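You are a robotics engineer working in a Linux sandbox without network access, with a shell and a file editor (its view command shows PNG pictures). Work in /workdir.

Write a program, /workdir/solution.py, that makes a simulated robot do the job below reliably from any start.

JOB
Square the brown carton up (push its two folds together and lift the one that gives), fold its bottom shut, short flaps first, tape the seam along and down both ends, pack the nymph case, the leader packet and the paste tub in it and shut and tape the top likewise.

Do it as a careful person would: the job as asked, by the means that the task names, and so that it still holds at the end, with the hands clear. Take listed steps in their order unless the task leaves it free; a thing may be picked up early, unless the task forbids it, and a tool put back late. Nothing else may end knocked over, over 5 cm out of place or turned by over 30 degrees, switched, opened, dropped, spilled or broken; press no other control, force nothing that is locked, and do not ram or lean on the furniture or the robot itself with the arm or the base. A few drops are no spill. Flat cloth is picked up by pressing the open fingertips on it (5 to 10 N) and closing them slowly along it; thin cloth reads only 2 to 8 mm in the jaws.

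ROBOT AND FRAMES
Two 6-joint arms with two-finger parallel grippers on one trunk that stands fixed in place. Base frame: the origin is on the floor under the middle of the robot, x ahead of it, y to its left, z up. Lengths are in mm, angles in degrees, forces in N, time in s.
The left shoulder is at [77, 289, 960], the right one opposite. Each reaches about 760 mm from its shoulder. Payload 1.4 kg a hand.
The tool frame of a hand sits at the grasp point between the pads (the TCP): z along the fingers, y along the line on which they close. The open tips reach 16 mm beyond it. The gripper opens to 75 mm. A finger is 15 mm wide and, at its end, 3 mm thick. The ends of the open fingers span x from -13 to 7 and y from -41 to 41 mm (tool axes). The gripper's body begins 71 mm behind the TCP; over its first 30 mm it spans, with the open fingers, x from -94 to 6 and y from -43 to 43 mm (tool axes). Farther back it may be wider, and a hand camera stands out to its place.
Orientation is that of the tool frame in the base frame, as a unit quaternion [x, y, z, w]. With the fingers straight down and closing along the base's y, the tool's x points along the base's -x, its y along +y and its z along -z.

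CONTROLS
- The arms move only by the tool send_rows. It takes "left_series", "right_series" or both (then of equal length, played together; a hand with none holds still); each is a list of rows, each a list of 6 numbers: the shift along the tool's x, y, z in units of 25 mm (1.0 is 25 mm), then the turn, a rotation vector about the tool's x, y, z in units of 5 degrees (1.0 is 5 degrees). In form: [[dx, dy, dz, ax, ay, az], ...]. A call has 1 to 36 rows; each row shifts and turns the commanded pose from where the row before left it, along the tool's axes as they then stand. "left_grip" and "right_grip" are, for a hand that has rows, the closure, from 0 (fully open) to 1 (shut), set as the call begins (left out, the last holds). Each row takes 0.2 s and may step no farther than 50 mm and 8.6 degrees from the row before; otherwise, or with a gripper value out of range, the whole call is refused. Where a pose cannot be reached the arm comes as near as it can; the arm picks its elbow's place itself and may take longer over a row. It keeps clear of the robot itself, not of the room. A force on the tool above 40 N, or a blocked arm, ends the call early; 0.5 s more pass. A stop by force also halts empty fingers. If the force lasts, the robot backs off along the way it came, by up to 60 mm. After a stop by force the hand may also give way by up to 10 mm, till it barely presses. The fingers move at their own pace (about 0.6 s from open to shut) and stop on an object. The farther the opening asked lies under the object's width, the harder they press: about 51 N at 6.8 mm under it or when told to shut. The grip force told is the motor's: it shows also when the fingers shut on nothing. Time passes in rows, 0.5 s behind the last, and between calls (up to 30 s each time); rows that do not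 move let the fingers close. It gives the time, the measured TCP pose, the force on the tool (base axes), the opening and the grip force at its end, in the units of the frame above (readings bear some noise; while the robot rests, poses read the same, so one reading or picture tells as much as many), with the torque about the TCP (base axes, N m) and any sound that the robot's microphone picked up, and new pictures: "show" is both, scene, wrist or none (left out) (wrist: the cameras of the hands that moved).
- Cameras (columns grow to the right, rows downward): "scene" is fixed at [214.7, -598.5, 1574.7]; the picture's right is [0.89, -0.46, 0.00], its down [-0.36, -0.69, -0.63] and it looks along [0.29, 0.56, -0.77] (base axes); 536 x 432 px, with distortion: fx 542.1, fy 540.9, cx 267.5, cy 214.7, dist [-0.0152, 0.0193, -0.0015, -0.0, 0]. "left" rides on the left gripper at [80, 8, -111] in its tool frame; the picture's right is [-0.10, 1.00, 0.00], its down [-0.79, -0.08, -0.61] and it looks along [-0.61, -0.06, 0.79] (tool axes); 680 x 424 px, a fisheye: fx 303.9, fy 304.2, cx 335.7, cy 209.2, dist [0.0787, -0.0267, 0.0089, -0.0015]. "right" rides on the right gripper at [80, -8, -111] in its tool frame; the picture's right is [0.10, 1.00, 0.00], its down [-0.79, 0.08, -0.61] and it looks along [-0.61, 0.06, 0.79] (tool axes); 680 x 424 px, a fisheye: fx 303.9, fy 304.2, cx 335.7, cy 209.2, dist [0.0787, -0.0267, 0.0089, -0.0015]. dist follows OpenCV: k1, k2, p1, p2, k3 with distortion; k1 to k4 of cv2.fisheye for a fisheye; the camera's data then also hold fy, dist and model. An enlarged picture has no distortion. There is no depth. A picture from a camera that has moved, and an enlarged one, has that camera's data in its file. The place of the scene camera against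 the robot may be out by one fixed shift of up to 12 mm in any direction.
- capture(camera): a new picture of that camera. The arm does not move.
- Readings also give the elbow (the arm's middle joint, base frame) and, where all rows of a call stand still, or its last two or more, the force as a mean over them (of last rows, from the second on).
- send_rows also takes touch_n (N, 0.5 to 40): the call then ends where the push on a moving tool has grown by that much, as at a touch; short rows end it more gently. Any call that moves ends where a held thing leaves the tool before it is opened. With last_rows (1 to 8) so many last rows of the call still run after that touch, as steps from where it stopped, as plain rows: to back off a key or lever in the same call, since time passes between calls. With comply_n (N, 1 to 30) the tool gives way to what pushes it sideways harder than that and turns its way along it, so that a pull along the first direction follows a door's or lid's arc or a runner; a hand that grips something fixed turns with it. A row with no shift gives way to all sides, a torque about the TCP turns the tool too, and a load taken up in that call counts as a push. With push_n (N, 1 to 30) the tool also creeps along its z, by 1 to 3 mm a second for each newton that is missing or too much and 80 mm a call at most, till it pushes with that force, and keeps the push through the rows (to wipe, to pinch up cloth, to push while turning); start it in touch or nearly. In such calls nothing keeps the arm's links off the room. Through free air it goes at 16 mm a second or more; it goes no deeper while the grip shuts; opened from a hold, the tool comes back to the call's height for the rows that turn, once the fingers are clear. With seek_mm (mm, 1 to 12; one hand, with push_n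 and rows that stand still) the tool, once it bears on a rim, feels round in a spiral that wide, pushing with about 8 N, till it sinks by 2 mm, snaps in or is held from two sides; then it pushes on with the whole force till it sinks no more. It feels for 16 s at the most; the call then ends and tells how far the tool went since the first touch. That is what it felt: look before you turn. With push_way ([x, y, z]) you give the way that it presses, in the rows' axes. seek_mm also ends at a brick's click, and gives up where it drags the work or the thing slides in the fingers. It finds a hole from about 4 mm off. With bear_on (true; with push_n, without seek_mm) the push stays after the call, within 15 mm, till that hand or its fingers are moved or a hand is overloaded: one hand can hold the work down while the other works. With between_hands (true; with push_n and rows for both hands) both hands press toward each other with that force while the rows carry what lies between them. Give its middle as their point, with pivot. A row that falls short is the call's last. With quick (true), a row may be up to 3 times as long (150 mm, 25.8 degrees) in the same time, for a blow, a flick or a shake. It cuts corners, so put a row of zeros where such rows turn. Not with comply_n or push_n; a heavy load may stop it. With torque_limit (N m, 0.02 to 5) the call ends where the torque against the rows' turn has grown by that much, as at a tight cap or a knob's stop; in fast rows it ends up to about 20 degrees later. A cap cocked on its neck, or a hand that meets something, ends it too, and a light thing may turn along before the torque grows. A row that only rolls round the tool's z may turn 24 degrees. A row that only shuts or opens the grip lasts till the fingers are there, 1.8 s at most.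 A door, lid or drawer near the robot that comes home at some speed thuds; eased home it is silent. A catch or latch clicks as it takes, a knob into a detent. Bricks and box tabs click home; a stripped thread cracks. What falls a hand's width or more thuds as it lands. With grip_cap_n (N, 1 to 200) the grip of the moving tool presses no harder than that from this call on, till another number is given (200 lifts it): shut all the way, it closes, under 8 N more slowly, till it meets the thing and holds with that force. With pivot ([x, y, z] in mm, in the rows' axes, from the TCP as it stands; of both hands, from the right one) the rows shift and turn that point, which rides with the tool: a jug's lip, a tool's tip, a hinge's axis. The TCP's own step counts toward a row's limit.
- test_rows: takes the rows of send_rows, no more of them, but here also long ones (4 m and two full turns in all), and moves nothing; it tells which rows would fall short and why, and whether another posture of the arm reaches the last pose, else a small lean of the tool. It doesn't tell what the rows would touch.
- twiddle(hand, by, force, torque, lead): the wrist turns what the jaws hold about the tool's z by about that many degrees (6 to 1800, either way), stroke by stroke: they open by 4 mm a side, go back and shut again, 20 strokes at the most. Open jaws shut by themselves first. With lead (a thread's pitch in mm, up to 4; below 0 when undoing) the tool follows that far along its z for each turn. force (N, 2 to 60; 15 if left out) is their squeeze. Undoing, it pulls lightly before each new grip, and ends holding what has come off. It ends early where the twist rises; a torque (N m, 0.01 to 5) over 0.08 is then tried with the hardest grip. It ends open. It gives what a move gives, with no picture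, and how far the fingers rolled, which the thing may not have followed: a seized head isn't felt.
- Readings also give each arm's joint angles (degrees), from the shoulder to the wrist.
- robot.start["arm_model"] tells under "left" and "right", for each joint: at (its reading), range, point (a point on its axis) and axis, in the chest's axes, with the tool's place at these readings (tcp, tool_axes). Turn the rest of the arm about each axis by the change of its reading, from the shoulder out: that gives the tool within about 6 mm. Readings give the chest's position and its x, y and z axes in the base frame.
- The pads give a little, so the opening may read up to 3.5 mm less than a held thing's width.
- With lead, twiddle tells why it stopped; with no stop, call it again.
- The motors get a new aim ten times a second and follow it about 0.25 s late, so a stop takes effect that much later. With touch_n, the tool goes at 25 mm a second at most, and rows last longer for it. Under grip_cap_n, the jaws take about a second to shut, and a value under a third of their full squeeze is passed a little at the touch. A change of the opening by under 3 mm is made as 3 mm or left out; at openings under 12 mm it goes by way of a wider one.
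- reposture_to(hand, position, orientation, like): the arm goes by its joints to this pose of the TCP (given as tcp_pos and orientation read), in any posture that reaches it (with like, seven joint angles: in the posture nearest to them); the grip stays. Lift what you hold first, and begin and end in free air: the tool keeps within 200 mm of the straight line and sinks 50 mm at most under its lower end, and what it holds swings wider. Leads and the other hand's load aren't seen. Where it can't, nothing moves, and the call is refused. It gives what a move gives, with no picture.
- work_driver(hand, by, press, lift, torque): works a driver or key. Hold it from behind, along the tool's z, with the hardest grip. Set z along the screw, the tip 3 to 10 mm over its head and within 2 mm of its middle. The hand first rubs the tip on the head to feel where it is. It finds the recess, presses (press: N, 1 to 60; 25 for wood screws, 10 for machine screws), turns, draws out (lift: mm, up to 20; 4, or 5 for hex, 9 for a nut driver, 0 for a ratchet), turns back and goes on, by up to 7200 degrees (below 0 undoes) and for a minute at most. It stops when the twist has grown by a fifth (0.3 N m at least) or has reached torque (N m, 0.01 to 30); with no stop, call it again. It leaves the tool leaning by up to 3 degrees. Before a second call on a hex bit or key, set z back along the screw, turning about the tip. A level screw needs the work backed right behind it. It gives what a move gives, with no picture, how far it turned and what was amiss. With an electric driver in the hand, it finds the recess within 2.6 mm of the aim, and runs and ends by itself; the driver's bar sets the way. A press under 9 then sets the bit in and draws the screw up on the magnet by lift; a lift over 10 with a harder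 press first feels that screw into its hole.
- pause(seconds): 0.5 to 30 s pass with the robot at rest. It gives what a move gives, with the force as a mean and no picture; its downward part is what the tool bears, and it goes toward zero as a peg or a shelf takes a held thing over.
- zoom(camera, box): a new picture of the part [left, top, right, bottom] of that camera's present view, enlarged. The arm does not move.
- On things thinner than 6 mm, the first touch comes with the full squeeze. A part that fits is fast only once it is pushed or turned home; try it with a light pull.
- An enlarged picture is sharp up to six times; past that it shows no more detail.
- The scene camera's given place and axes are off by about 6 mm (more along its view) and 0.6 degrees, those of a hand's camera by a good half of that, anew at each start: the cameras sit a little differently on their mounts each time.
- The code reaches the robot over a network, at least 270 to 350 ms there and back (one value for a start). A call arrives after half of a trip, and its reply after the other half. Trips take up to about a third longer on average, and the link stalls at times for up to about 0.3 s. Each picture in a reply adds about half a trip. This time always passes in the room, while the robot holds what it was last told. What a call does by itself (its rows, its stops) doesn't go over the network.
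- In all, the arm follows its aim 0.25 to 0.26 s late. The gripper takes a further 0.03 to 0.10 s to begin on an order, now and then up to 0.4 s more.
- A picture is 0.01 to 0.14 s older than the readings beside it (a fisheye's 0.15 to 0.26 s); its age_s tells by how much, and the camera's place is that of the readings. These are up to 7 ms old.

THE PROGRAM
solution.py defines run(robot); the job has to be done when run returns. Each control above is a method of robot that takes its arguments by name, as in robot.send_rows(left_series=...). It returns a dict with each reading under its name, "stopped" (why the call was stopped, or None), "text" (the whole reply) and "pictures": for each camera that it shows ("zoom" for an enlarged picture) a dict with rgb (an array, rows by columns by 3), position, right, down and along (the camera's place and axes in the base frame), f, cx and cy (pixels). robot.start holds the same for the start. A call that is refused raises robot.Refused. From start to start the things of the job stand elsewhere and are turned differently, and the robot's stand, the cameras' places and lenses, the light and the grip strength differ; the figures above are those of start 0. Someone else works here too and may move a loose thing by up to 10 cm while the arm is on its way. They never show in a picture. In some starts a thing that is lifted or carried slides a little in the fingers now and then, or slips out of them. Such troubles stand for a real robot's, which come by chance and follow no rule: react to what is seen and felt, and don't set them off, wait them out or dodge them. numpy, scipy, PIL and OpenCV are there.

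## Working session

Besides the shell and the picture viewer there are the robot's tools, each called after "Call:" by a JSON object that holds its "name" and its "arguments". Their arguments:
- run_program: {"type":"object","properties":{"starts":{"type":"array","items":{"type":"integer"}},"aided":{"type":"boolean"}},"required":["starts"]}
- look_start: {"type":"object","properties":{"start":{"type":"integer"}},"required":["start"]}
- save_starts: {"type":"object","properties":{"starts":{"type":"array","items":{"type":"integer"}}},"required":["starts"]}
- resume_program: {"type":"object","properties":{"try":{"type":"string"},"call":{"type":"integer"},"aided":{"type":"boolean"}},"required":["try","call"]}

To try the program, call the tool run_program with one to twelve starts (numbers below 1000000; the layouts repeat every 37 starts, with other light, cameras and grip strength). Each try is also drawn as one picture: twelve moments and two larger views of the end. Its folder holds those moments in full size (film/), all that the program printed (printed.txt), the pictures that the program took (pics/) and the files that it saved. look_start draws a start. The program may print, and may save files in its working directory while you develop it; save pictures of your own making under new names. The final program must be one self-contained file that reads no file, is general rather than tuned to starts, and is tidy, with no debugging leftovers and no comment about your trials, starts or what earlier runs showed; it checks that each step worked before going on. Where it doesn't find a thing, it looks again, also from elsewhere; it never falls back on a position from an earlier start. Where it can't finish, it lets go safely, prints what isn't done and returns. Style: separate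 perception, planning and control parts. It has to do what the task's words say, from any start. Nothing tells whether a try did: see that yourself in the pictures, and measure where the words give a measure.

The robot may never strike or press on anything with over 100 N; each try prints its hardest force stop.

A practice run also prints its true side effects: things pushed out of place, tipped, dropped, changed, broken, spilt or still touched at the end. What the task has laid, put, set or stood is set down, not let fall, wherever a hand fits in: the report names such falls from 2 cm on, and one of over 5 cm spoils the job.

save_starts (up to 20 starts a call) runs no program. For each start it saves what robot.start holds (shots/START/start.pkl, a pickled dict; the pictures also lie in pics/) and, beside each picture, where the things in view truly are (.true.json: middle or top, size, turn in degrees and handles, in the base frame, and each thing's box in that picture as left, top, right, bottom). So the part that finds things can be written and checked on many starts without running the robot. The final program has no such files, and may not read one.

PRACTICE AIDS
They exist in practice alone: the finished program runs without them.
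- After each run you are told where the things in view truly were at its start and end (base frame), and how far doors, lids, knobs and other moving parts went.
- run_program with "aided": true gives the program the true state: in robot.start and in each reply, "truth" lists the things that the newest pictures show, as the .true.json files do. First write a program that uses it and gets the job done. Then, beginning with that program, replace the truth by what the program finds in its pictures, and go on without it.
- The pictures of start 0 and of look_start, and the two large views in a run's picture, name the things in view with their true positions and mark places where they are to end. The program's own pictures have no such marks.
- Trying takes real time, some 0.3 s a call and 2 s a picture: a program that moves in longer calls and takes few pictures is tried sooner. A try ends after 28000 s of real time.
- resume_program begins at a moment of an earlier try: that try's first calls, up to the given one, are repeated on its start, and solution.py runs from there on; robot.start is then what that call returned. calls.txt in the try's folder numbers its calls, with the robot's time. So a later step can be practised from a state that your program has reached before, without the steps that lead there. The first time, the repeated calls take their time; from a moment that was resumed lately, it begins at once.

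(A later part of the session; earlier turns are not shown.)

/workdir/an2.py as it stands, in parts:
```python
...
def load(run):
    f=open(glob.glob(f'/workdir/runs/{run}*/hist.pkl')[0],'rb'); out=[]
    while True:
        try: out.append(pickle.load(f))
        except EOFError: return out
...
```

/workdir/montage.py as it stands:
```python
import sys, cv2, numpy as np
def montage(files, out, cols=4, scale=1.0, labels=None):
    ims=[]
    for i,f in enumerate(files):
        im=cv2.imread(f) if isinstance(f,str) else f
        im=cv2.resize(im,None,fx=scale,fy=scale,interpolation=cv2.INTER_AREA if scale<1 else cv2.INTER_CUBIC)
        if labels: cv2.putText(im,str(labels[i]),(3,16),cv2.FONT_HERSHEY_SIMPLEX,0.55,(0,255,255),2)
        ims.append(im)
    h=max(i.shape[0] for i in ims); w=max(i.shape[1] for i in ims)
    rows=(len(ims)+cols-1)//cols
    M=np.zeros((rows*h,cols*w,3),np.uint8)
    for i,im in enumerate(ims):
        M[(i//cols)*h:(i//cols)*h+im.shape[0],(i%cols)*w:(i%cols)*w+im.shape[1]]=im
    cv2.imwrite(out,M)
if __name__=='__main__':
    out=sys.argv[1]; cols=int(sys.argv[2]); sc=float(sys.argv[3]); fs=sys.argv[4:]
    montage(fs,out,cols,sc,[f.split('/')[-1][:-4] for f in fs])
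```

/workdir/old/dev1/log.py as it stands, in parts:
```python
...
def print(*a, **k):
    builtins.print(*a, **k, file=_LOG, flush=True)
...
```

```bash
cd /workdir; cat dev/log.py; cat dev/x.py; cat res.py mk.sh lg.sh sl.sh
```

```text
import builtins, pickle
np.set_printoptions(precision=1, suppress=True, linewidth=200)
_LOG = open('log.txt', 'w')
_HIST = open('hist.pkl', 'wb')
def log(*a):
    builtins.print(*a, file=_LOG, flush=True)
def I(v): return ','.join(str(int(round(x))) for x in v)
_N = [0]
def trace(g, hands):
    _N[0] += 1
    r = g.last
    pickle.dump(dict(aim=dict(g.aim), r={k: v for k, v in r.items() if k != 'pictures'}), _HIST); _HIST.flush()
    s = ''
    for h in hands:
        P, A = g.pose(h), g.aim[h]
        s += f" {h[0]} {I(pos(P))} d{I(pos(P)-pos(A))} r{I(rotvec(P@inv(A)))} F{I(g.force(h))} w{g.width(h):.0f} m{joints(h,A)[1]:.0f}"
    st = str(r['stopped'] or '')
    if 'changed by as much' in st: st = 'touch' + ('M' if 'measured' in st else '')
    extra = [l[:12]+l[-75:] if 'reach' in l else l for l in r['text'].split('\n') if any(k in l for k in ('sound', 'heard', 'fell short', 'falls short', 'out of reach'))]
    log(f"#{_N[0]} t{r['clock']:.0f}{s} {st[:90]} {' '.join(extra)[:150]}")
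def truth(r):
    return {t['name'].replace('brown carton', 'c').replace(' flap', '').replace('bottom', 'b').replace('top', 't'): t for t in r.get('truth', [])}
def tr(r, tag=''):
    T = truth(r); s = []
    f = lambda n: (f"{T[n]['now']:.0f}" if n in T else '-')
    s.append('walls ' + '/'.join(f('c ' + w + ' wall') for w in ('left', 'right', 'back')))
    for e in 'bt': s.append(e + ' l/r/f/b ' + '/'.join(f(f'c {w} {e}') for w in ('left', 'right', 'front', 'back')))
    for n in ('c', 'red tape gun'):
        if n in T: t = T[n]; s.append(f"{n[-3:]}={I(t['centre'])} y{t['yaw']:.0f} t{t.get('tilt')}")
    for n in T:
        if 'tape' in n and n != 'red tape gun': s.append(str(T[n]))
    log('   T', tag, ' | '.join(s))
    return T
def snap(g, tag='', cam='scene'):
    r = g.robot.capture(camera=cam); return tr(r, tag)

def aimR(az,lean,xaz):
    return rot(rot(Z,az)@-Y,lean)@rot(Z,xaz-180)@DOWN
def leanR(lx,ly,xaz): return from_rotvec(vec(ly,-lx,0))@rot(Z,xaz-180)@DOWN
def standing(T,z=846):
    for a,b in (('c','c back wall'),('c left wall','c right wall')):
        if a in T and b in T:
            c=(vec(*T[a]['centre'])+vec(*T[b]['centre']))/2
            yaw=T['c']['yaw'] if 'c' in T else heading(vec(*T[a]['centre'])-vec(*T[b]['centre']))
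            return placed(c[0],c[1],z,wrap(yaw-45,180)+45)
def project(pic, P):
    P = np.atleast_2d(np.asarray(P, float)) - np.asarray(pic['position'], float)
    c = P @ np.array([pic['right'], pic['down'], pic['along']], float).T
    x, y = c[:, 0] / c[:, 2], c[:, 1] / c[:, 2]
    d = pic.get('dist')
    if d is not None and pic.get('model') == 'fisheye':
        r = np.hypot(c[:, 0], c[:, 1]) + 1e-9; t = np.arctan2(r, c[:, 2])
        s = t * (1 + d[0] * t**2 + d[1] * t**4 + d[2] * t**6 + d[3] * t**8) / r
        x, y = c[:, 0] * s, c[:, 1] * s
    return np.c_[pic['cx'] + pic['f'] * x, pic['cy'] + pic['f'] * y]
def zoom_at(g, cam, P, half, tag=''):
    r = g.robot.capture(camera=cam); T = tr(r, tag); pic = r['pictures'][cam]
    u, v = project(pic, P)[0]
    H, W = pic['rgb'].shape[:2]
    a = half * W / H
    u = min(max(u, a), W - a); v = min(max(v, half), H - half)
    g.robot.zoom(camera=cam, box=[int(u - a), int(v - half), int(u + a), int(v + half)])
    return T
def gunT(s,z,al):
    u=-(cos(al)*X+sin(al)*Z); v=-sin(al)*X+cos(al)*Z
    return pose((s,0,z),np.column_stack([u,v,np.cross(u,v)]))
def gunG(lam,gu=-195): return pose((gu,33.5,-3),rot(Y,-lam)@DOWN@rot(Z,180))
def gun_lying(T):
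    t=T['red tape gun']; return placed(*t['centre'],t['yaw'])@pose((141.5,-50.5,0))
def lying_frame(T):
    c=T['c']; yaw=c['yaw']+180; w=T.get('c left wall',{'now':87})['now']
    l=rot(Z,yaw)@X; a=np.cross(l,Z)
    return pose(vec(*c['centre'])+68*Z+l*70*cos(w)*-1,np.column_stack([l,-Z,-a]))
def tipflap(C,out,half,hz,a,r,along,R):
    side=np.cross(Z,out)
    p=out*(half-r*sin(a)+8.5*cos(a))+Z*(hz+r*cos(a)+8.5*sin(a))+side*along
    return C@tip_at(p,R)
PARK={'left':pose((270,330,1000),leanR(15,-15,180)),'right':pose((270,-250,1000),leanR(15,15,180))}
def stand(g,near,z=846,tag=''):
    T=snap(g,tag)
    for a,b in (('c','c back wall'),('c left wall','c right wall')):
        if a in T and b in T and 'centre' in T[a] and 'centre' in T[b]:
            c=(vec(*T[a]['centre'])+vec(*T[b]['centre']))/2
            yaw=T['c']['yaw'] if 'c' in T else heading(vec(*T[a]['centre'])-vec(*T[b]['centre']))
            return placed(c[0],c[1],z,wrap(yaw-near,180)+near)
def pushflap(h,C,out,half,hz,a,r,along,R,F):
    n=C[:3,:3]@(out*cos(a)+Z*sin(a))
    return pressing(h,tipflap(C,out,half,hz,a,r,along,R),-F*n)
up=lambda T,d=70: shifted(T,vec(0,0,d))
def ramp(C,out,slope,o,z,along=0,roll=0,skew=0):
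    """tip corner at out*o, z; the sloping finger side rises inward by slope"""
    d=unit(-out+Z*math.tan(math.radians(slope))+X*math.tan(math.radians(skew)))
    R=rot(d,roll)@frame(d,Z)@frame(vec(-cos(39),0,-sin(39)),-Z).T
    return C@pose(out*o+Z*z+X*along-R@vec(-10,0,16),R)
def rampflap(h,C,out,a,F=0,roll=0,along=0,lift=0,skew=0,half=70,hz=46,second=False,inward=0):
    eo,ez=half-70*sin(a)+3.5*cos(a),hz+70*cos(a)+3.5*sin(a)
    if second: s=float(np.interp(a,(20,50),(28,0))); o=max(38,eo+24)
    else: s=float(np.interp(a,(50,88),(28,0))); o=max(60,eo+24)
    T=ramp(C,out,s,o-inward,ez-(o-eo)*math.tan(math.radians(s))+lift,along,roll,skew)
    th=float(np.interp(a,(25,55),(18,0)))
    return pressing(h,T,-F*(Z*cos(th)+C[:3,:3]@out*sin(th)),apply(C,out*eo+Z*ez+X*(along+(o-eo)*math.tan(math.radians(skew))))) if F else T
def getgun(g,U=None):
    g.move({'left':pose((300,400,980),leanR(20,0,180))})
    U=placed(454,415,759,0)@pose((141.5,-50.5,0))
    N=pose((-200,33.5,-3),rot(Y,-10)@DOWN)
    g.go('left',shifted(U@N,vec(0,0,70)),grip=0.2); g.settle({'left':shifted(U@N,vec(0,0,70))})
    g.go('left',g.corrected('left',U@N),step=20); g.grip('left',1)
    about=pose((-130,50,0))
    path=[shifted(U@about@pose(R=rot(Z,a))@inv(about)@N,vec(0,0,12)) for a in np.linspace(0,-62,6)]
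    g.go('left',*path,step=20,turn=5); g.nudge('left',vec(0,0,-12)); g.grip('left',0.2)
    g.nudge('left',vec(0,0,80)); T=snap(g,'turned',cam='left'); U=gun_lying(T)
    G=gunG(5)
    u=shifted(U@G,vec(0,0,80))
    g.go('left',pose(pos(u),DOWN),u); g.settle({'left':u})
    g.go('left',g.corrected('left',U@G),step=20); g.grip('left',1)
    g.nudge('left',vec(0,0,150),step=15)
def gun_true(g,T):
    """gun pose from the truth's centre and handle, rolled as the hand reads"""
    U=g.pose('left')@inv(gunG(5)); t=T.get('red tape gun')
    if t is None: return U
    a=unit(apply(U,(-235.5,33.5,0))-apply(U,(-141.5,50.5,0))); b=unit(vec(*t['handles'][0])-vec(*t['centre']))
    R=from_rotvec(np.degrees(np.cross(a,b)))@U[:3,:3]
    return pose(vec(*t['centre'])-R@vec(-141.5,50.5,0),R)
def gunaim(C,s,z,al,push=(0,0),y=0,G=None,off=np.zeros(6)):
    G=gunG(5) if G is None else G
    U=C@pose((0,y,0))@gunT(s,z,al)
    T=loaded('left',U@G,[(5*Z,apply(U,(-130,48,0))),(C[:3,:3]@vec(push[0],0,push[1]),pos(U))])
    return forward('left',joints('left',T)[0]+off)[0]
class Gun:
    def __init__(s,g,C,G): s.g,s.C,s.G,s.bias=g,C,G,np.zeros(4)
    def read(s):
        V=inv(s.C)@s.g.pose('left')@inv(s.G); return np.r_[pos(V),heading((-V[0,0],-V[2,0]))]
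    def to(s,x,z,al,push=(0,0),y=0,gain=0.6,step=8,**o):
        b=s.bias
        st=s.g.go('left',gunaim(s.C,x+b[0],z+b[2],al+b[3],push,y+b[1],s.G),step=step,turn=4,**o)
        e=vec(x,y,z,al)-s.read(); e*=vec(push[0]==0,1,push[1]==0,1)
        s.bias=np.clip(b+gain*e,-20,20); return st
    def look(s,tag='',box=None):
        T=snap(s.g,tag,'left'); U=inv(s.C)@gun_true(s.g,T)
        log('  roller',I(pos(U)),'al',round(heading((-U[0,0],-U[2,0]))),'read',I(s.read()),'bias',I(s.bias))
        if box: s.g.robot.zoom(camera='scene',box=box)
def run(robot):
    g=resumed(robot); h='right'
    C=placed(409,32,845,37)
    n=Gun(g,C,gunG(5)); n.look()
    n.C=shifted(C,C[:3,:3]@vec(6,16,0)); B=[180,110,420,300]
    for x,y in ((-20,8),(-5,14),(10,19),(25,24),(40,29),(55,34),(70,40)):
        n.to(x,59,88,(0,-7),y); n.look(y)
    g.nudge('left',vec(0,0,60)); n.look('up'); g.nudge('left',vec(-60,60,60)); n.look('up',B)
import sys,glob,pickle,numpy as np
d=glob.glob(f'runs/{sys.argv[1]}*')[0]; t=float([l for l in open(d+'/calls.txt') if l.split()[0]==sys.argv[2]][0].split()[1])
f=open(d+'/hist.pkl','rb'); last=None
try:
    while True:
        e=pickle.load(f)
        if e['r']['clock']<=t+0.06: last=e
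except EOFError: pass
open('dev/resume.py','w').write('AIM='+repr({h:T.tolist() for h,T in last['aim'].items()})+'\ndef resumed(robot):\n    g=Rig(robot); g.aim={h:np.array(T) for h,T in AIM.items()}; log("resume gap",[I(gap(g.aim[h],g.pose(h))) for h in HANDS]); return g\n')
print(d,t,last['r']['clock'])
#!/bin/bash
cd /workdir; for f in "$@"; do cat dev/$f.py; echo; done > solution.py; python3 -m py_compile solution.py
#!/bin/bash
d=$(ls -d /workdir/runs/* | tail -1); [ -n "$1" ] && d=$(ls -d /workdir/runs/$1*)
sed 's/STOP stopped in row/STOP row/; s/the force on the tool changed by as much as was asked.*/touch/; s/\[ */[/g; s/  */ /g' $d/log.txt | cut -c1-${W:-220}
#!/bin/bash
# short log: $1 first line pattern count
W=${W:-175} ./lg.sh $2 | sed 's/| t l.*| c=/c=/; s/| gun.*//; s/l.r.f.b//; s/ walls / w/' | tail -n +${1:-1}
```

```bash
cd /workdir; for r in 024 025 032 034 036 039 041; do d=$(ls -d runs/$r*); echo "== $d"; ls $d | head -20 | tr '\n' ' '; echo; f=$(ls $d/*.py 2>/dev/null | head -1); [ -n "$f" ] && awk '/^def run\(/{p=1} p' $f; done; cat dev/sq.py
```

```text
== runs/024_start20
calls.txt film film.png hist.pkl log.txt pics printed.txt solution.py 
def run(robot):
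    g=Rig(robot)
    g.move({'left':shifted(g.aim['left'],vec(0,40,130)),'right':shifted(g.aim['right'],vec(0,-40,80))})
    g.move(PARK)
    turn1(g,placed(410,50,846,38))
    C=stand(g,36); log(pos(C))
    RS={'left':leanR(-5,-27,90),'right':leanR(45,0,180)}
    def short(h,a,r=50): return tipflap(C,SIDE[h]*X,100,42,a,r,0,RS[h])
    up=lambda T,d=70: shifted(T,vec(0,0,d))
    g.move({h:up(short(h,-25)) for h in HANDS},{'left':1,'right':1})
    g.move({h:short(h,-25) for h in HANDS},step=15); g.settle({h:short(h,-25) for h in HANDS}); snap(g,'short')
    for a in (5,25,45,65,85,95,95):
        g.track({h:[short(h,a)] for h in HANDS}); snap(g,a)
    g.follow({h:[short(h,a) for a in (80,55)]+[up(short(h,55),60)] for h in HANDS},step=15); snap(g,'out')
    RL={'left':leanR(15,-35,180),'right':leanR(36,36,206)}
    def long(h,a,s,r=52): return tipflap(C,SIDE[h]*Y,70,46,a,r,-SIDE[h]*s,RL[h])
    def hold(s,z,lean): return C@tip_at(vec(s,22,z),leanR(lean,0,0))
    g.go('right',up(long('right',-25,40),60),long('right',-25,40))
    g.go('left',hold(64,150,45)); g.go('left',hold(64,105,45)); g.settle({'left':hold(64,105,45)}); snap(g,'hold')
    g.lead={h:np.zeros(6) for h in HANDS}
    for p in ((64,75,45),(62,52,48),(58,45,54),(58,45,54)):
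        g.track({'left':[hold(*p)]}); snap(g,p)
    for a in (5,20,35,45):
        g.track({'right':[long('right',a,40)]}); snap(g,a)

== runs/025_start20
calls.txt film film.png hist.pkl log.txt pics printed.txt solution.py 
def run(robot):
    g=Rig(robot)
    T=snap(g)
    G=pose((-30,-68,84),frame(vec(1,0,-1),vec(-1,0,-1)))
    C=g.pose('right')@inv(G); C=placed(*pos(C)[:2],846,heading(C[:3,0])); log(pos(C),heading(C[:3,0]))
    def P(s,up=0): return C@tip_at(vec(s,45,20+up),leanR(0,-55,90))
    g.go('left',P(165,100),P(165),grip=1)
    for s in (108,90,70,55):
        g.go('left',P(s),step=8); snap(g,s)
        g.go('left',P(135),step=10); snap(g,'out')
    g.go('left',P(150,100))
    g.nudge('right',vec(0,0,25),step=10); snap(g,'lift'); g.nudge('right',vec(15,0,0),step=10);g.nudge('right',vec(-15,0,0),step=10); snap(g,'shake')
    g.nudge('right',vec(0,0,-25),step=10); snap(g,'down')
    g.grip('right',0.5); g.go('right',g.aim['right']@pose((0,0,-120))); g.move(PARK); snap(g)

== runs/032_start20
calls.txt film film.png hist.pkl log.txt pics printed.txt solution.py 
def run(robot):
    g=Rig(robot)
    C=stand(g,36); log(pos(C))
    def short(h,a,F=0,r=43):
        t=np.clip((a-80)/50,0,1)
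        R=leanR(-10+5*t,-25+3*t,90) if h=='left' else leanR(45-20*t,0,180)
        return pushflap(h,C,SIDE[h]*X,100,42,a,r,0,R,F)
    g.move({h:up(short(h,-25),62) for h in HANDS},{'left':1,'right':1})
    g.move({h:short(h,-25) for h in HANDS},step=15)
    for A in ((0,15,30,45,60,75,90),(105,120,135),(145,),(155,)):
        g.follow({h:[short(h,a,min(5.5,a/4) if a<80 else 4) for a in A] for h in HANDS},step=8); snap(g,A)
    robot.pause(seconds=15)
    g.follow({h:[short(h,a) for a in (130,105,80,55)]+[up(short(h,55),60)] for h in HANDS},step=15)
    C=stand(g,36); log(pos(C))
    RL={'left':leanR(15,-38,180),'right':leanR(20,38,180)}
    def long(h,a,F=0,r=48): return pushflap(h,C,SIDE[h]*Y,70,46,a,r,0,RL[h],F)
    g.travel({h:up(long(h,-25),60) for h in HANDS})
    g.move({h:long(h,-25) for h in HANDS},step=15)
    for a,F in ((0,2),(10,7),(20,9),(30,9),(45,8),(60,7)):
        if g.move({h:long(h,a,F) for h in HANDS},step=8): break
        snap(g,a)

== runs/034_start20
calls.txt film film.png hist.pkl log.txt pics printed.txt solution.py 
def run(robot):
    g=Rig(robot); h='right'
    C=stand(g,36); log(pos(C))
    f=lambda a,F=0,lift=0,inw=0: rampflap(h,C,-Y,a,F,-35,0,lift,inward=inw)
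    g.travel({'left':PARK['left'],h:f(0,0,35,-12)})
    g.settle({h:f(0,0,22,-12)},tries=1)
    for a,F in ((5,3),(12,6),(20,8),(30,8),(45,8),(60,8),(75,8),(90,8)):
        if g.go(h,f(a,F,0,5),step=8): return
        snap(g,a)
    robot.pause(seconds=5)
    g.go(h,f(70),f(45),f(45,0,40),f(0,0,60))
    C=stand(g,36); log(pos(C))
    f=lambda a,F=0,lift=0,inw=0: rampflap(h,C,Y,a,F,35,30,lift,second=True,inward=inw)
    g.travel({h:f(0,0,60)})
    g.settle({h:f(0,0,22,-12)},tries=1)
    for a,F in ((5,3),(12,6),(20,8),(30,8),(45,8),(60,12),(75,14),(90,15)):
        if g.go(h,f(a,F,0,5 if a<40 else 0),step=8): return
        snap(g,a)

== runs/036_start20
calls.txt film film.png hist.pkl log.txt pics printed.txt solution.py 
def run(robot):
    g=resumed(robot); h='right'
    C=placed(407.5,42.5,846,36.5)
    g.nudge(h,vec(0,0,70),step=15)
    g.move({h:hold(C,110,o=38)}); g.settle({h:hold(C,110,o=38)},tries=1)
    g.go(h,hold(C,80,8,o=35),hold(C,65,12,o=28),step=8); snap(g,'',h)
    g.go(h,hold(C,55,14),step=8); snap(g,'',h)
    g.go(h,hold(C,49,14),step=8); snap(g,'',h)
    getgun(g)
    G=gunG(5); goal=C@gunT(-160,100,92)@G
    g.go('left',pose((290,330,1100),g.aim['left'][:3,:3]),goal,step=20,turn=5); g.settle({'left':goal})
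    goal=C@gunT(-145,5,92)@G
    g.go('left',g.corrected('left',goal),step=20); g.settle({'left':goal})
    T=snap(g,'vertical','left'); log(T.get('red tape gun')); snap(g,'',h); snap(g)

== runs/039_start20
calls.txt film film.png hist.pkl log.txt pics printed.txt solution.py 
def run(robot):
    g=resumed(robot); h='right'
    C=placed(403.5,40.5,846,37); cx,cy=C[:3,0],C[:3,1]
    def look(tag,zoom=True,at=-60):
        T=snap(g,tag,'left'); U=inv(C)@gun_true(g,T); V=inv(C)@g.pose('left')@inv(gunG(5))
        log('  roller',I(pos(U)),'read',I(pos(V)),'al',round(heading((-U[0,0],-U[2,0]))),'w',U[:3,2].round(2).tolist())
        if zoom: 
            g.robot.zoom(camera='scene',box=[270,130,420,250])
    g.nudge('left',Z*12-cy*6-cx*6,step=8); look('edge',0)
    g.nudge('left',Z*6-cx*2,step=8); look('edge',0)
    g.nudge('left',Z*3+cx*3,step=8); look('edge',1)
    g.nudge('left',-Z*12,step=8); look('press',0)
    g.nudge('left',-Z*12,step=8); look('press',0)
    g.nudge('left',cx*12,step=8); look('along',0)
    g.nudge('left',cx*15,step=8); look('along',1)
    g.nudge('left',cx*30,step=8); look('along',1)

== runs/041_start20
calls.txt film film.png hist.pkl log.txt pics printed.txt solution.py 
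def run(robot):
    g=resumed(robot); h='right'
    C=placed(405,38,845,37)
    n=Gun(g,C,gunG(5)); n.look()
    n.C=shifted(C,C[:3,:3]@vec(10,14,0)); B=[130,110,400,330]
    n.to(80,60,42,(0,-6)); n.look()
    n.to(98,60,36,(0,-6)); n.look()
    n.to(112,57,34,(0,-2)); n.look()
    n.to(120,48,34); n.look()
    n.to(116,36,34,(-4,0)); n.look('',B)
    n.to(116,15,34,(-4,0)); n.look()
    n.to(116,-8,34,(-4,0)); n.look('',B)
    for al in (45,55,65):
        n.to(116,-8,al,(-4,0)); n.look('',B)

def square_exp(g, c, upto=(20,40,65,90), zr=3):
    RR={'left':rot(X,-35)@DOWN,'right':rot(X,35)@DOWN}
    def at(h,tip): return tip-16*RR[h][:,2],RR[h]
    def tipof(h): p,R=g.pose(h); return p+16*R[:,2]
    g.quiet=True
    g.both({'left':at('left',c+vec(0,110,100)),'right':at('right',c+vec(0,-300,100))},{'left':1,'right':1})
    g.both({'left':at('left',c+vec(0,110,25)),'right':at('right',c+vec(0,-300,20))})
    zt={}
    for h in SIDE:
        g.touch(h,g.cmd[h][0]-vec(0,0,40),3); zt[h]=tipof(h)[2]
    g.go('left',*at('left',vec(c[0],c[1]+60,zt['left']+1)),step=8)
    g.go('right',*at('right',vec(c[0],c[1]-295,zt['right']+zr+3)),step=8)
    g.go('right',g.cmd['right'][0]+vec(0,3,zt['right']+zr-tipof('right')[2]),step=8)
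    g.touch('right',g.cmd['right'][0]+vec(0,40,0),3)
    tip={h:tipof(h) for h in SIDE}; print(zt,tip)
    for k,(F,lift) in enumerate([(5,0),(10,0),(12,6),(15,12),(15,24)]):
        want={h:at(h,tip[h]+vec(0,0,lift if h=='right' else 0)) for h in SIDE}
        r=g.both({h:pressing(h,*want[h],vec(0,-SIDE[h]*F,-2 if h=='left' else 0),16*RR[h][:,2]) for h in SIDE},step=4,turn=2)
        print(F,lift,tipof('left'),tipof('right'),g.force('left'),g.force('right'))
    g.quiet=False
    g.snap()
    B=vec(c[0],tip['right'][1]+143,zt['right']+1)
    def arc(a,rad): return B+vec(0,-rad*math.cos(math.radians(a)),rad*math.sin(math.radians(a)))
    g.both({'left':pressing('left',*at('left',tip['left']),vec(0,-3,-2)),'right':at('right',arc(12,130))},step=4,turn=2)
    prev=12
    for a in upto:
        g.play({'right':[at('right',arc(b,130)) for b in np.linspace(prev,a,6)[1:]]}); prev=a
        g.snap(a)
    return arc,at
```

View /workdir/start0/pics/000_scene.png

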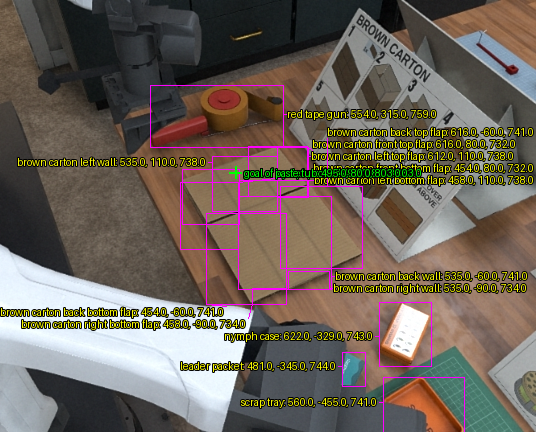

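```bash
cd /workdir; ls -t view | head -60 | tr '\n' ' '; echo; awk '/^def turn1\(/{p=1} /^def run\(/{p=0} p' runs/024*/solution.py; awk '/^def hold\(/{p=1} /^def run\(/{p=0} p' runs/036*/solution.py; awk '/^def run\(/{p=1} p' runs/037*/solution.py; awk '/^def run\(/{p=1} p' runs/040*/solution.py; ls runs; cat shots/0/pics/000_scene.true.json | python3 -c "
import json,sys
d=json.load(sys.stdin)
for t in (d if isinstance(d,list) else d.get('things',d)): print(t)"
```

```text
m.png z.png m1.png m0.png 
def turn1(g,C):
    T=snap(g); L=lying_frame(T)
    G=pose((-30,-68,84),frame(vec(1,0,-1),vec(-1,0,-1)))
    hinge=pose((0,-68,46))
    bent=lambda b: hinge@pose(R=rot(X,b))@inv(hinge)
    G0=pose(pos(G),rot(X,15)@G[:3,:3])
    back=pose((0,0,-70))
    g.go('right',shifted(L@G0@back,vec(0,0,60)),L@G0@back,grip=0.2)
    g.go('right',L@G0,step=20); g.settle({'right':L@G0}); 
    g.go('right',L@bent(15)@G,grip=1,step=5)
    up=shifted(L,vec(0,10,50))
    g.go('right',up@bent(15)@G,step=10)
    path=[blend(up,shifted(C,vec(0,0,25)),t)@bent(15-15*t)@G for t in np.linspace(0,1,8)]
    g.go('right',*path,step=20,turn=5)
    g.go('right',C@G,step=8)
    g.grip('right',0.5); g.go('right',g.aim['right']@pose((0,0,-120))); g.move(PARK)
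def hold(C,z,F=0,along=50,o=18):
    T=ramp(C,Y,7,o,z,along,20,0)
    return pressing('right',T,-F*Z,apply(C,(along,0,50))) if F else T
def run(robot):
    g=resumed(robot); h='right'
    C=placed(421,17,846,37); cx,cy=C[:3,0],C[:3,1]
    def look(tag,zoom=True):
        T=snap(g,tag,'left'); U=inv(C)@gun_true(g,T); V=inv(C)@g.pose('left')@inv(gunG(5))
        log('  roller',I(pos(U)),'read',I(pos(V)),'al',round(heading((-U[0,0],-U[2,0]))),'w',U[:3,2].round(2).tolist())
        if zoom: zoom_at(g,'scene',apply(C,(-100,0,30)),45); snap(g,'',h)
    look('a',0)
    g.nudge(h,cy*40,step=10)
    C=stand(g,36); log(pos(C)); cx,cy=C[:3,0],C[:3,1]
    look('b',0)
    g.nudge('left',vec(0,0,20)); g.touch('left',cx*60,5); look('touch')
    g.nudge('left',cx*8+Z*25,step=8); look('up')
    g.nudge('left',Z*25,step=8); look('up')

def run(robot):
    g=resumed(robot); h='right'
    C=placed(403.5,40.5,846,37); cx,cy=C[:3,0],C[:3,1]
    def look(tag,zoom=True,at=-60):
        T=snap(g,tag,'left'); U=inv(C)@gun_true(g,T); V=inv(C)@g.pose('left')@inv(gunG(5))
        log('  roller',I(pos(U)),'read',I(pos(V)),'al',round(heading((-U[0,0],-U[2,0]))),'w',U[:3,2].round(2).tolist())
        if zoom: g.robot.zoom(camera='scene',box=[180,110,420,300])
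    off=joints('left',g.aim['left'])[0]-joints('left',gunaim(C,-22,57,93,(0,-6),5))[0]; log(off)
    def gun(s,z,al,push,y=8): return gunaim(C,s,z,al,push,y,off=off)
    g.nudge(h,Z*50,step=12); g.nudge(h,Z*10-cy*100,step=25)
    g.travel({h:pose((330,-250,1000),leanR(15,15,180))}); look('let go')
    g.go('left',gun(20,58,75,(0,-6)),step=10,turn=4); look('')
    g.go('left',gun(70,58,45,(0,-6)),step=10,turn=4); look('')
    P=C@tip_at(vec(-40,-48,50),leanR(20,25,180))
    g.travel({h:up(P,50)}); g.go(h,pressing(h,P,-12*Z),step=12); look('held',0)
    g.go('left',gun(105,58,36,(0,-6)),step=10,turn=4); look('')
    g.go('left',gun(118,55,35,(-3,-3)),gun(122,42,35,(-4,0)),step=6,turn=4); look('')
    g.go('left',gun(122,20,35,(-4,0)),step=6,turn=4); look('',0)
    g.go('left',gun(122,-5,35,(-4,0)),step=6,turn=4); look('')

003_start2
004_start2
005_start2
006_start2
007_start10
008_start10
009_start16
010_start20
011_start20
012_start20
013_start20
014_start20
015_start20
016_start20
017_start20
018_start20
019_start20
020_start20
021_start20
022_start20
023_start20
024_start20
025_start20
026_start20
027_start20
028_start20
029_start20
030_start20
031_start20
032_start20
033_start20
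034_start20
035_start20
036_start20
037_start20
038_start20
039_start20
040_start20
041_start20
042_start20
043_start20
{'name': 'nymph case', 'centre': [622.0, -329.0, 743.0], 'size': [96.0, 56.0, 26.0], 'yaw': -147.0, 'tilt': 0, 'foot_top_z': [730.0, 756.0], 'box': [379, 302, 431, 366]}
{'name': 'brown carton inside', 'top': [495.0, 80.0, 803.0], 'size': [188.0, 128.0], 'yaw': -90.0}
{'name': 'leader packet', 'centre': [481.0, -345.0, 744.0], 'size': [80.0, 52.0, 28.0], 'yaw': 33.0, 'tilt': 0, 'foot_top_z': [730.0, 758.0], 'box': [342, 352, 365, 386]}
{'name': 'paste tub', 'centre': [418.0, -247.0, 746.0], 'size': [45.0, 45.0, 32.0], 'yaw': 153.0, 'tilt': 0, 'foot_top_z': [730.0, 762.0]}
{'name': 'brown carton left bottom flap', 'centre': [458.0, 110.0, 738.0], 'handles': [[430.0, 88.0, 739.0]], 'moves': 'turns', 'axis': [0.0, -1.0, 0.03], 'pivot': [493.0, 110.0, 738.0], 'now': 0.0, 'shut_open': [90.0, 0.0], 'box': [182, 169, 239, 224]}
{'name': 'brown carton front bottom flap', 'centre': [454.0, 80.0, 732.0], 'handles': [[426.0, 112.0, 732.0]], 'moves': 'turns', 'axis': [0.0, 1.0, 0.0], 'pivot': [489.0, 80.0, 732.0], 'now': 0.0, 'shut_open': [90.0, 0.0], 'box': [180, 182, 238, 249]}
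{'name': 'brown carton back bottom flap', 'centre': [454.0, -60.0, 741.0], 'handles': [[426.0, -92.0, 741.0]], 'moves': 'turns', 'axis': [0.0, -1.0, 0.0], 'pivot': [489.0, -60.0, 741.0], 'now': 0.0, 'shut_open': [90.0, 0.0], 'box': [206, 213, 286, 304]}
{'name': 'brown carton left wall', 'centre': [535.0, 110.0, 738.0], 'moves': 'turns', 'axis': [-1.0, 0.0, 0.0], 'pivot': [535.0, 40.0, 739.0], 'now': 2.0, 'shut_open': [90.0, 0.0], 'box': [212, 156, 277, 211]}
{'name': 'brown carton right bottom flap', 'centre': [458.0, -90.0, 734.0], 'handles': [[430.0, -68.0, 733.0]], 'moves': 'turns', 'axis': [0.0, 1.0, -0.03], 'pivot': [493.0, -90.0, 734.0], 'now': -0.0, 'shut_open': [90.0, 0.0], 'box': [252, 288, 286, 304]}
{'name': 'brown carton back wall', 'centre': [535.0, -60.0, 741.0], 'moves': 'turns', 'axis': [-1.0, 0.0, 0.0], 'pivot': [535.0, -160.0, 739.0], 'now': 178.0, 'shut_open': [90.0, 0.0], 'box': [238, 196, 331, 289]}
{'name': 'brown carton left top flap', 'centre': [612.0, 110.0, 738.0], 'handles': [[640.0, 110.0, 738.0]], 'moves': 'turns', 'axis': [0.0, 1.0, -0.03], 'pivot': [577.0, 110.0, 738.0], 'now': 0.0, 'shut_open': [90.0, 0.0], 'box': [248, 146, 307, 196]}
{'name': 'brown carton right wall', 'centre': [535.0, -90.0, 734.0], 'moves': 'turns', 'axis': [-1.0, 0.0, 0.0], 'pivot': [535.0, -20.0, 733.0], 'now': 2.0, 'shut_open': [90.0, 0.0], 'box': [288, 271, 329, 289]}
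{'name': 'brown carton front top flap', 'centre': [616.0, 80.0, 732.0], 'handles': [[644.0, 80.0, 732.0]], 'moves': 'turns', 'axis': [0.0, -1.0, 0.0], 'pivot': [581.0, 80.0, 732.0], 'now': 0.0, 'shut_open': [90.0, 0.0], 'box': [277, 147, 308, 197]}
{'name': 'red tape gun', 'centre': [554.0, 315.0, 759.0], 'size': [307.0, 125.0, 58.0], 'yaw': 0.0, 'tilt': 0, 'foot_top_z': [730.0, 788.0], 'handles': [[460.0, 298.0, 759.0]], 'box': [150, 85, 283, 147]}
{'name': 'brown carton back top flap', 'centre': [616.0, -60.0, 741.0], 'handles': [[644.0, -60.0, 741.0]], 'moves': 'turns', 'axis': [0.0, 1.0, 0.0], 'pivot': [581.0, -60.0, 741.0], 'now': 0.0, 'shut_open': [90.0, 0.0], 'box': [280, 186, 362, 268]}
{'name': 'scrap tray', 'centre': [560.0, -455.0, 741.0], 'size': [100.0, 80.0, 22.0], 'yaw': -87.0, 'tilt': 0, 'foot_top_z': [730.0, 752.0], 'box': [383, 377, 464, 433]}
```

```bash
cd /workdir; ls runs/003*/pics runs/004*/pics runs/005*/pics | head -60; cat runs/041*/printed.txt | head -40; ls runs/041*/pics runs/041*/film
```

```text
runs/003_start2/pics:
000_left.json
000_left.png
000_right.json
000_right.png
000_scene.json
000_scene.png
001_zoom.json
001_zoom.png
002_zoom.json
002_zoom.png
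003_zoom.json
003_zoom.png
004_zoom.json
004_zoom.png
005_zoom.json
005_zoom.png
006_zoom.json
006_zoom.png
007_zoom.json
007_zoom.png
008_zoom.json
008_zoom.png

runs/004_start2/pics:
000_left.json
000_left.png
000_right.json
000_right.png
000_scene.json
000_scene.png
014_zoom.json
014_zoom.png
017_zoom.json
017_zoom.png
020_zoom.json
020_zoom.png
023_zoom.json
023_zoom.png
025_left.json
025_left.png
026_zoom.json
026_zoom.png
029_zoom.json
029_zoom.png
031_zoom.json
031_zoom.png
034_left.json
034_left.png
034_scene.json
034_scene.png

runs/005_start2/pics:
000_left.json
000_left.png
000_right.json
000_right.png
000_scene.json
000_scene.png
002_zoom.json
runs/041_start20/film:
00_417s.png
01_417s.png
02_439s.png
03_439s.png
04_439s.png
05_439s.png
06_462s.png
07_462s.png
08_462s.png
09_462s.png
10_466s.png
11_466s.png

runs/041_start20/pics:
321_left.json
321_left.png
322_left.json
322_left.png
324_left.json
324_left.png
326_left.json
326_left.png
328_left.json
328_left.png
330_left.json
330_left.png
332_left.json
332_left.png
333_zoom.json
333_zoom.png
335_left.json
335_left.png
337_left.json
337_left.png
338_zoom.json
338_zoom.png
340_left.json
340_left.png
341_zoom.json
341_zoom.png
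343_left.json
343_left.png
345_zoom.json
345_zoom.png
347_left.json
347_left.png
348_zoom.json
348_zoom.png
```

View /workdir/runs/041_start20/film.png

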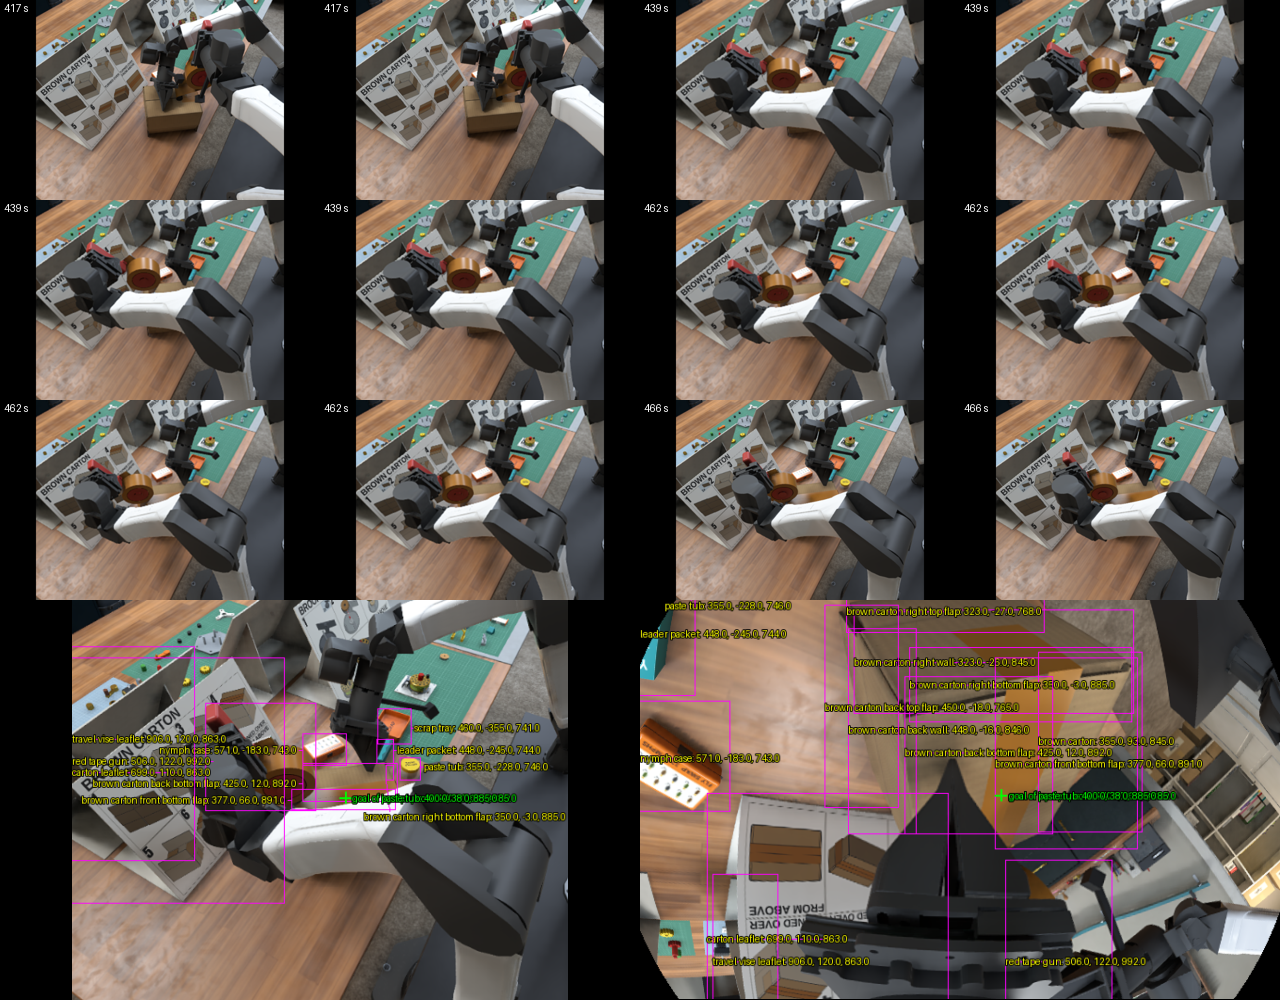

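```bash
cd /workdir; python3 montage.py view/m.png 3 0.7 runs/003*/pics/00[1-6]_zoom.png
```

```text
(no output)
```

View /workdir/view/m.png

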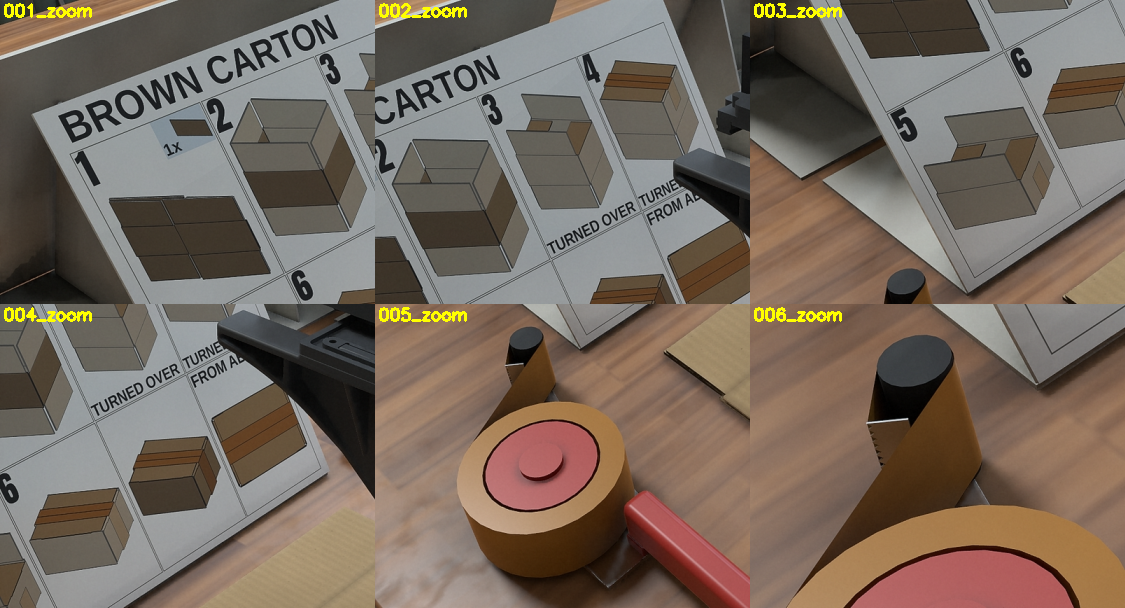

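```bash
cd /workdir; python3 montage.py view/m.png 5 0.62 $(for i in 0 1 2 3 4 5 6 7 8 9 10 11 12 13 14 15 16 17 18 19; do echo shots/$i/pics/000_scene.png; done); python3 - <<'E'
import json,numpy as np
for i in range(0,37):
    d=json.load(open(f'/workdir/shots/{i}/pics/000_scene.json'))
    print(i,np.round(d['position']).astype(int).tolist(),round(d['f']),end=' | ')
    if i%4==3: print()
E
```

```text
0 [215, -598, 1575] 542 | 1 [-121, 1081, 1890] 569 | 2 [60, 543, 1324] 569 | 3 [-76, 826, 1213] 569 | 
4 [41, 588, 1372] 569 | 5 [87, 520, 1313] 569 | 6 [276, 662, 1462] 564 | 7 [-652, -1344, 2292] 569 | 
8 [133, -433, 1599] 569 | 9 [-464, -914, 2057] 569 | 10 [-49, -72, 1996] 569 | 11 [-33, 653, 1432] 569 | 
12 [127, 513, 1478] 569 | 13 [-44, 880, 1562] 569 | 14 [147, 652, 1294] 569 | 15 [201, -537, 1599] 401 | 
16 [208, 565, 1454] 569 | 17 [189, 540, 1474] 542 | 18 [-151, 949, 1964] 569 | 19 [337, 541, 1430] 569 | 
20 [185, 499, 1511] 457 | 21 [-45, 794, 1685] 569 | 22 [118, -493, 1604] 431 | 23 [-75, 657, 1328] 569 | 
24 [-51, 780, 1679] 569 | 25 [-567, 1444, 1992] 569 | 26 [122, 466, 1544] 569 | 27 [175, -752, 1320] 548 | 
28 [-80, 930, 1537] 569 | 29 [235, 545, 1488] 569 | 30 [226, 631, 1440] 433 | 31 [68, 942, 1500] 569 | 
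32 [-184, -639, 1823] 569 | 33 [126, 842, 1684] 569 | 34 [-392, 1344, 2247] 569 | 35 [-276, 872, 2007] 569 | 
36 [194, -537, 1600] 406 | 
```

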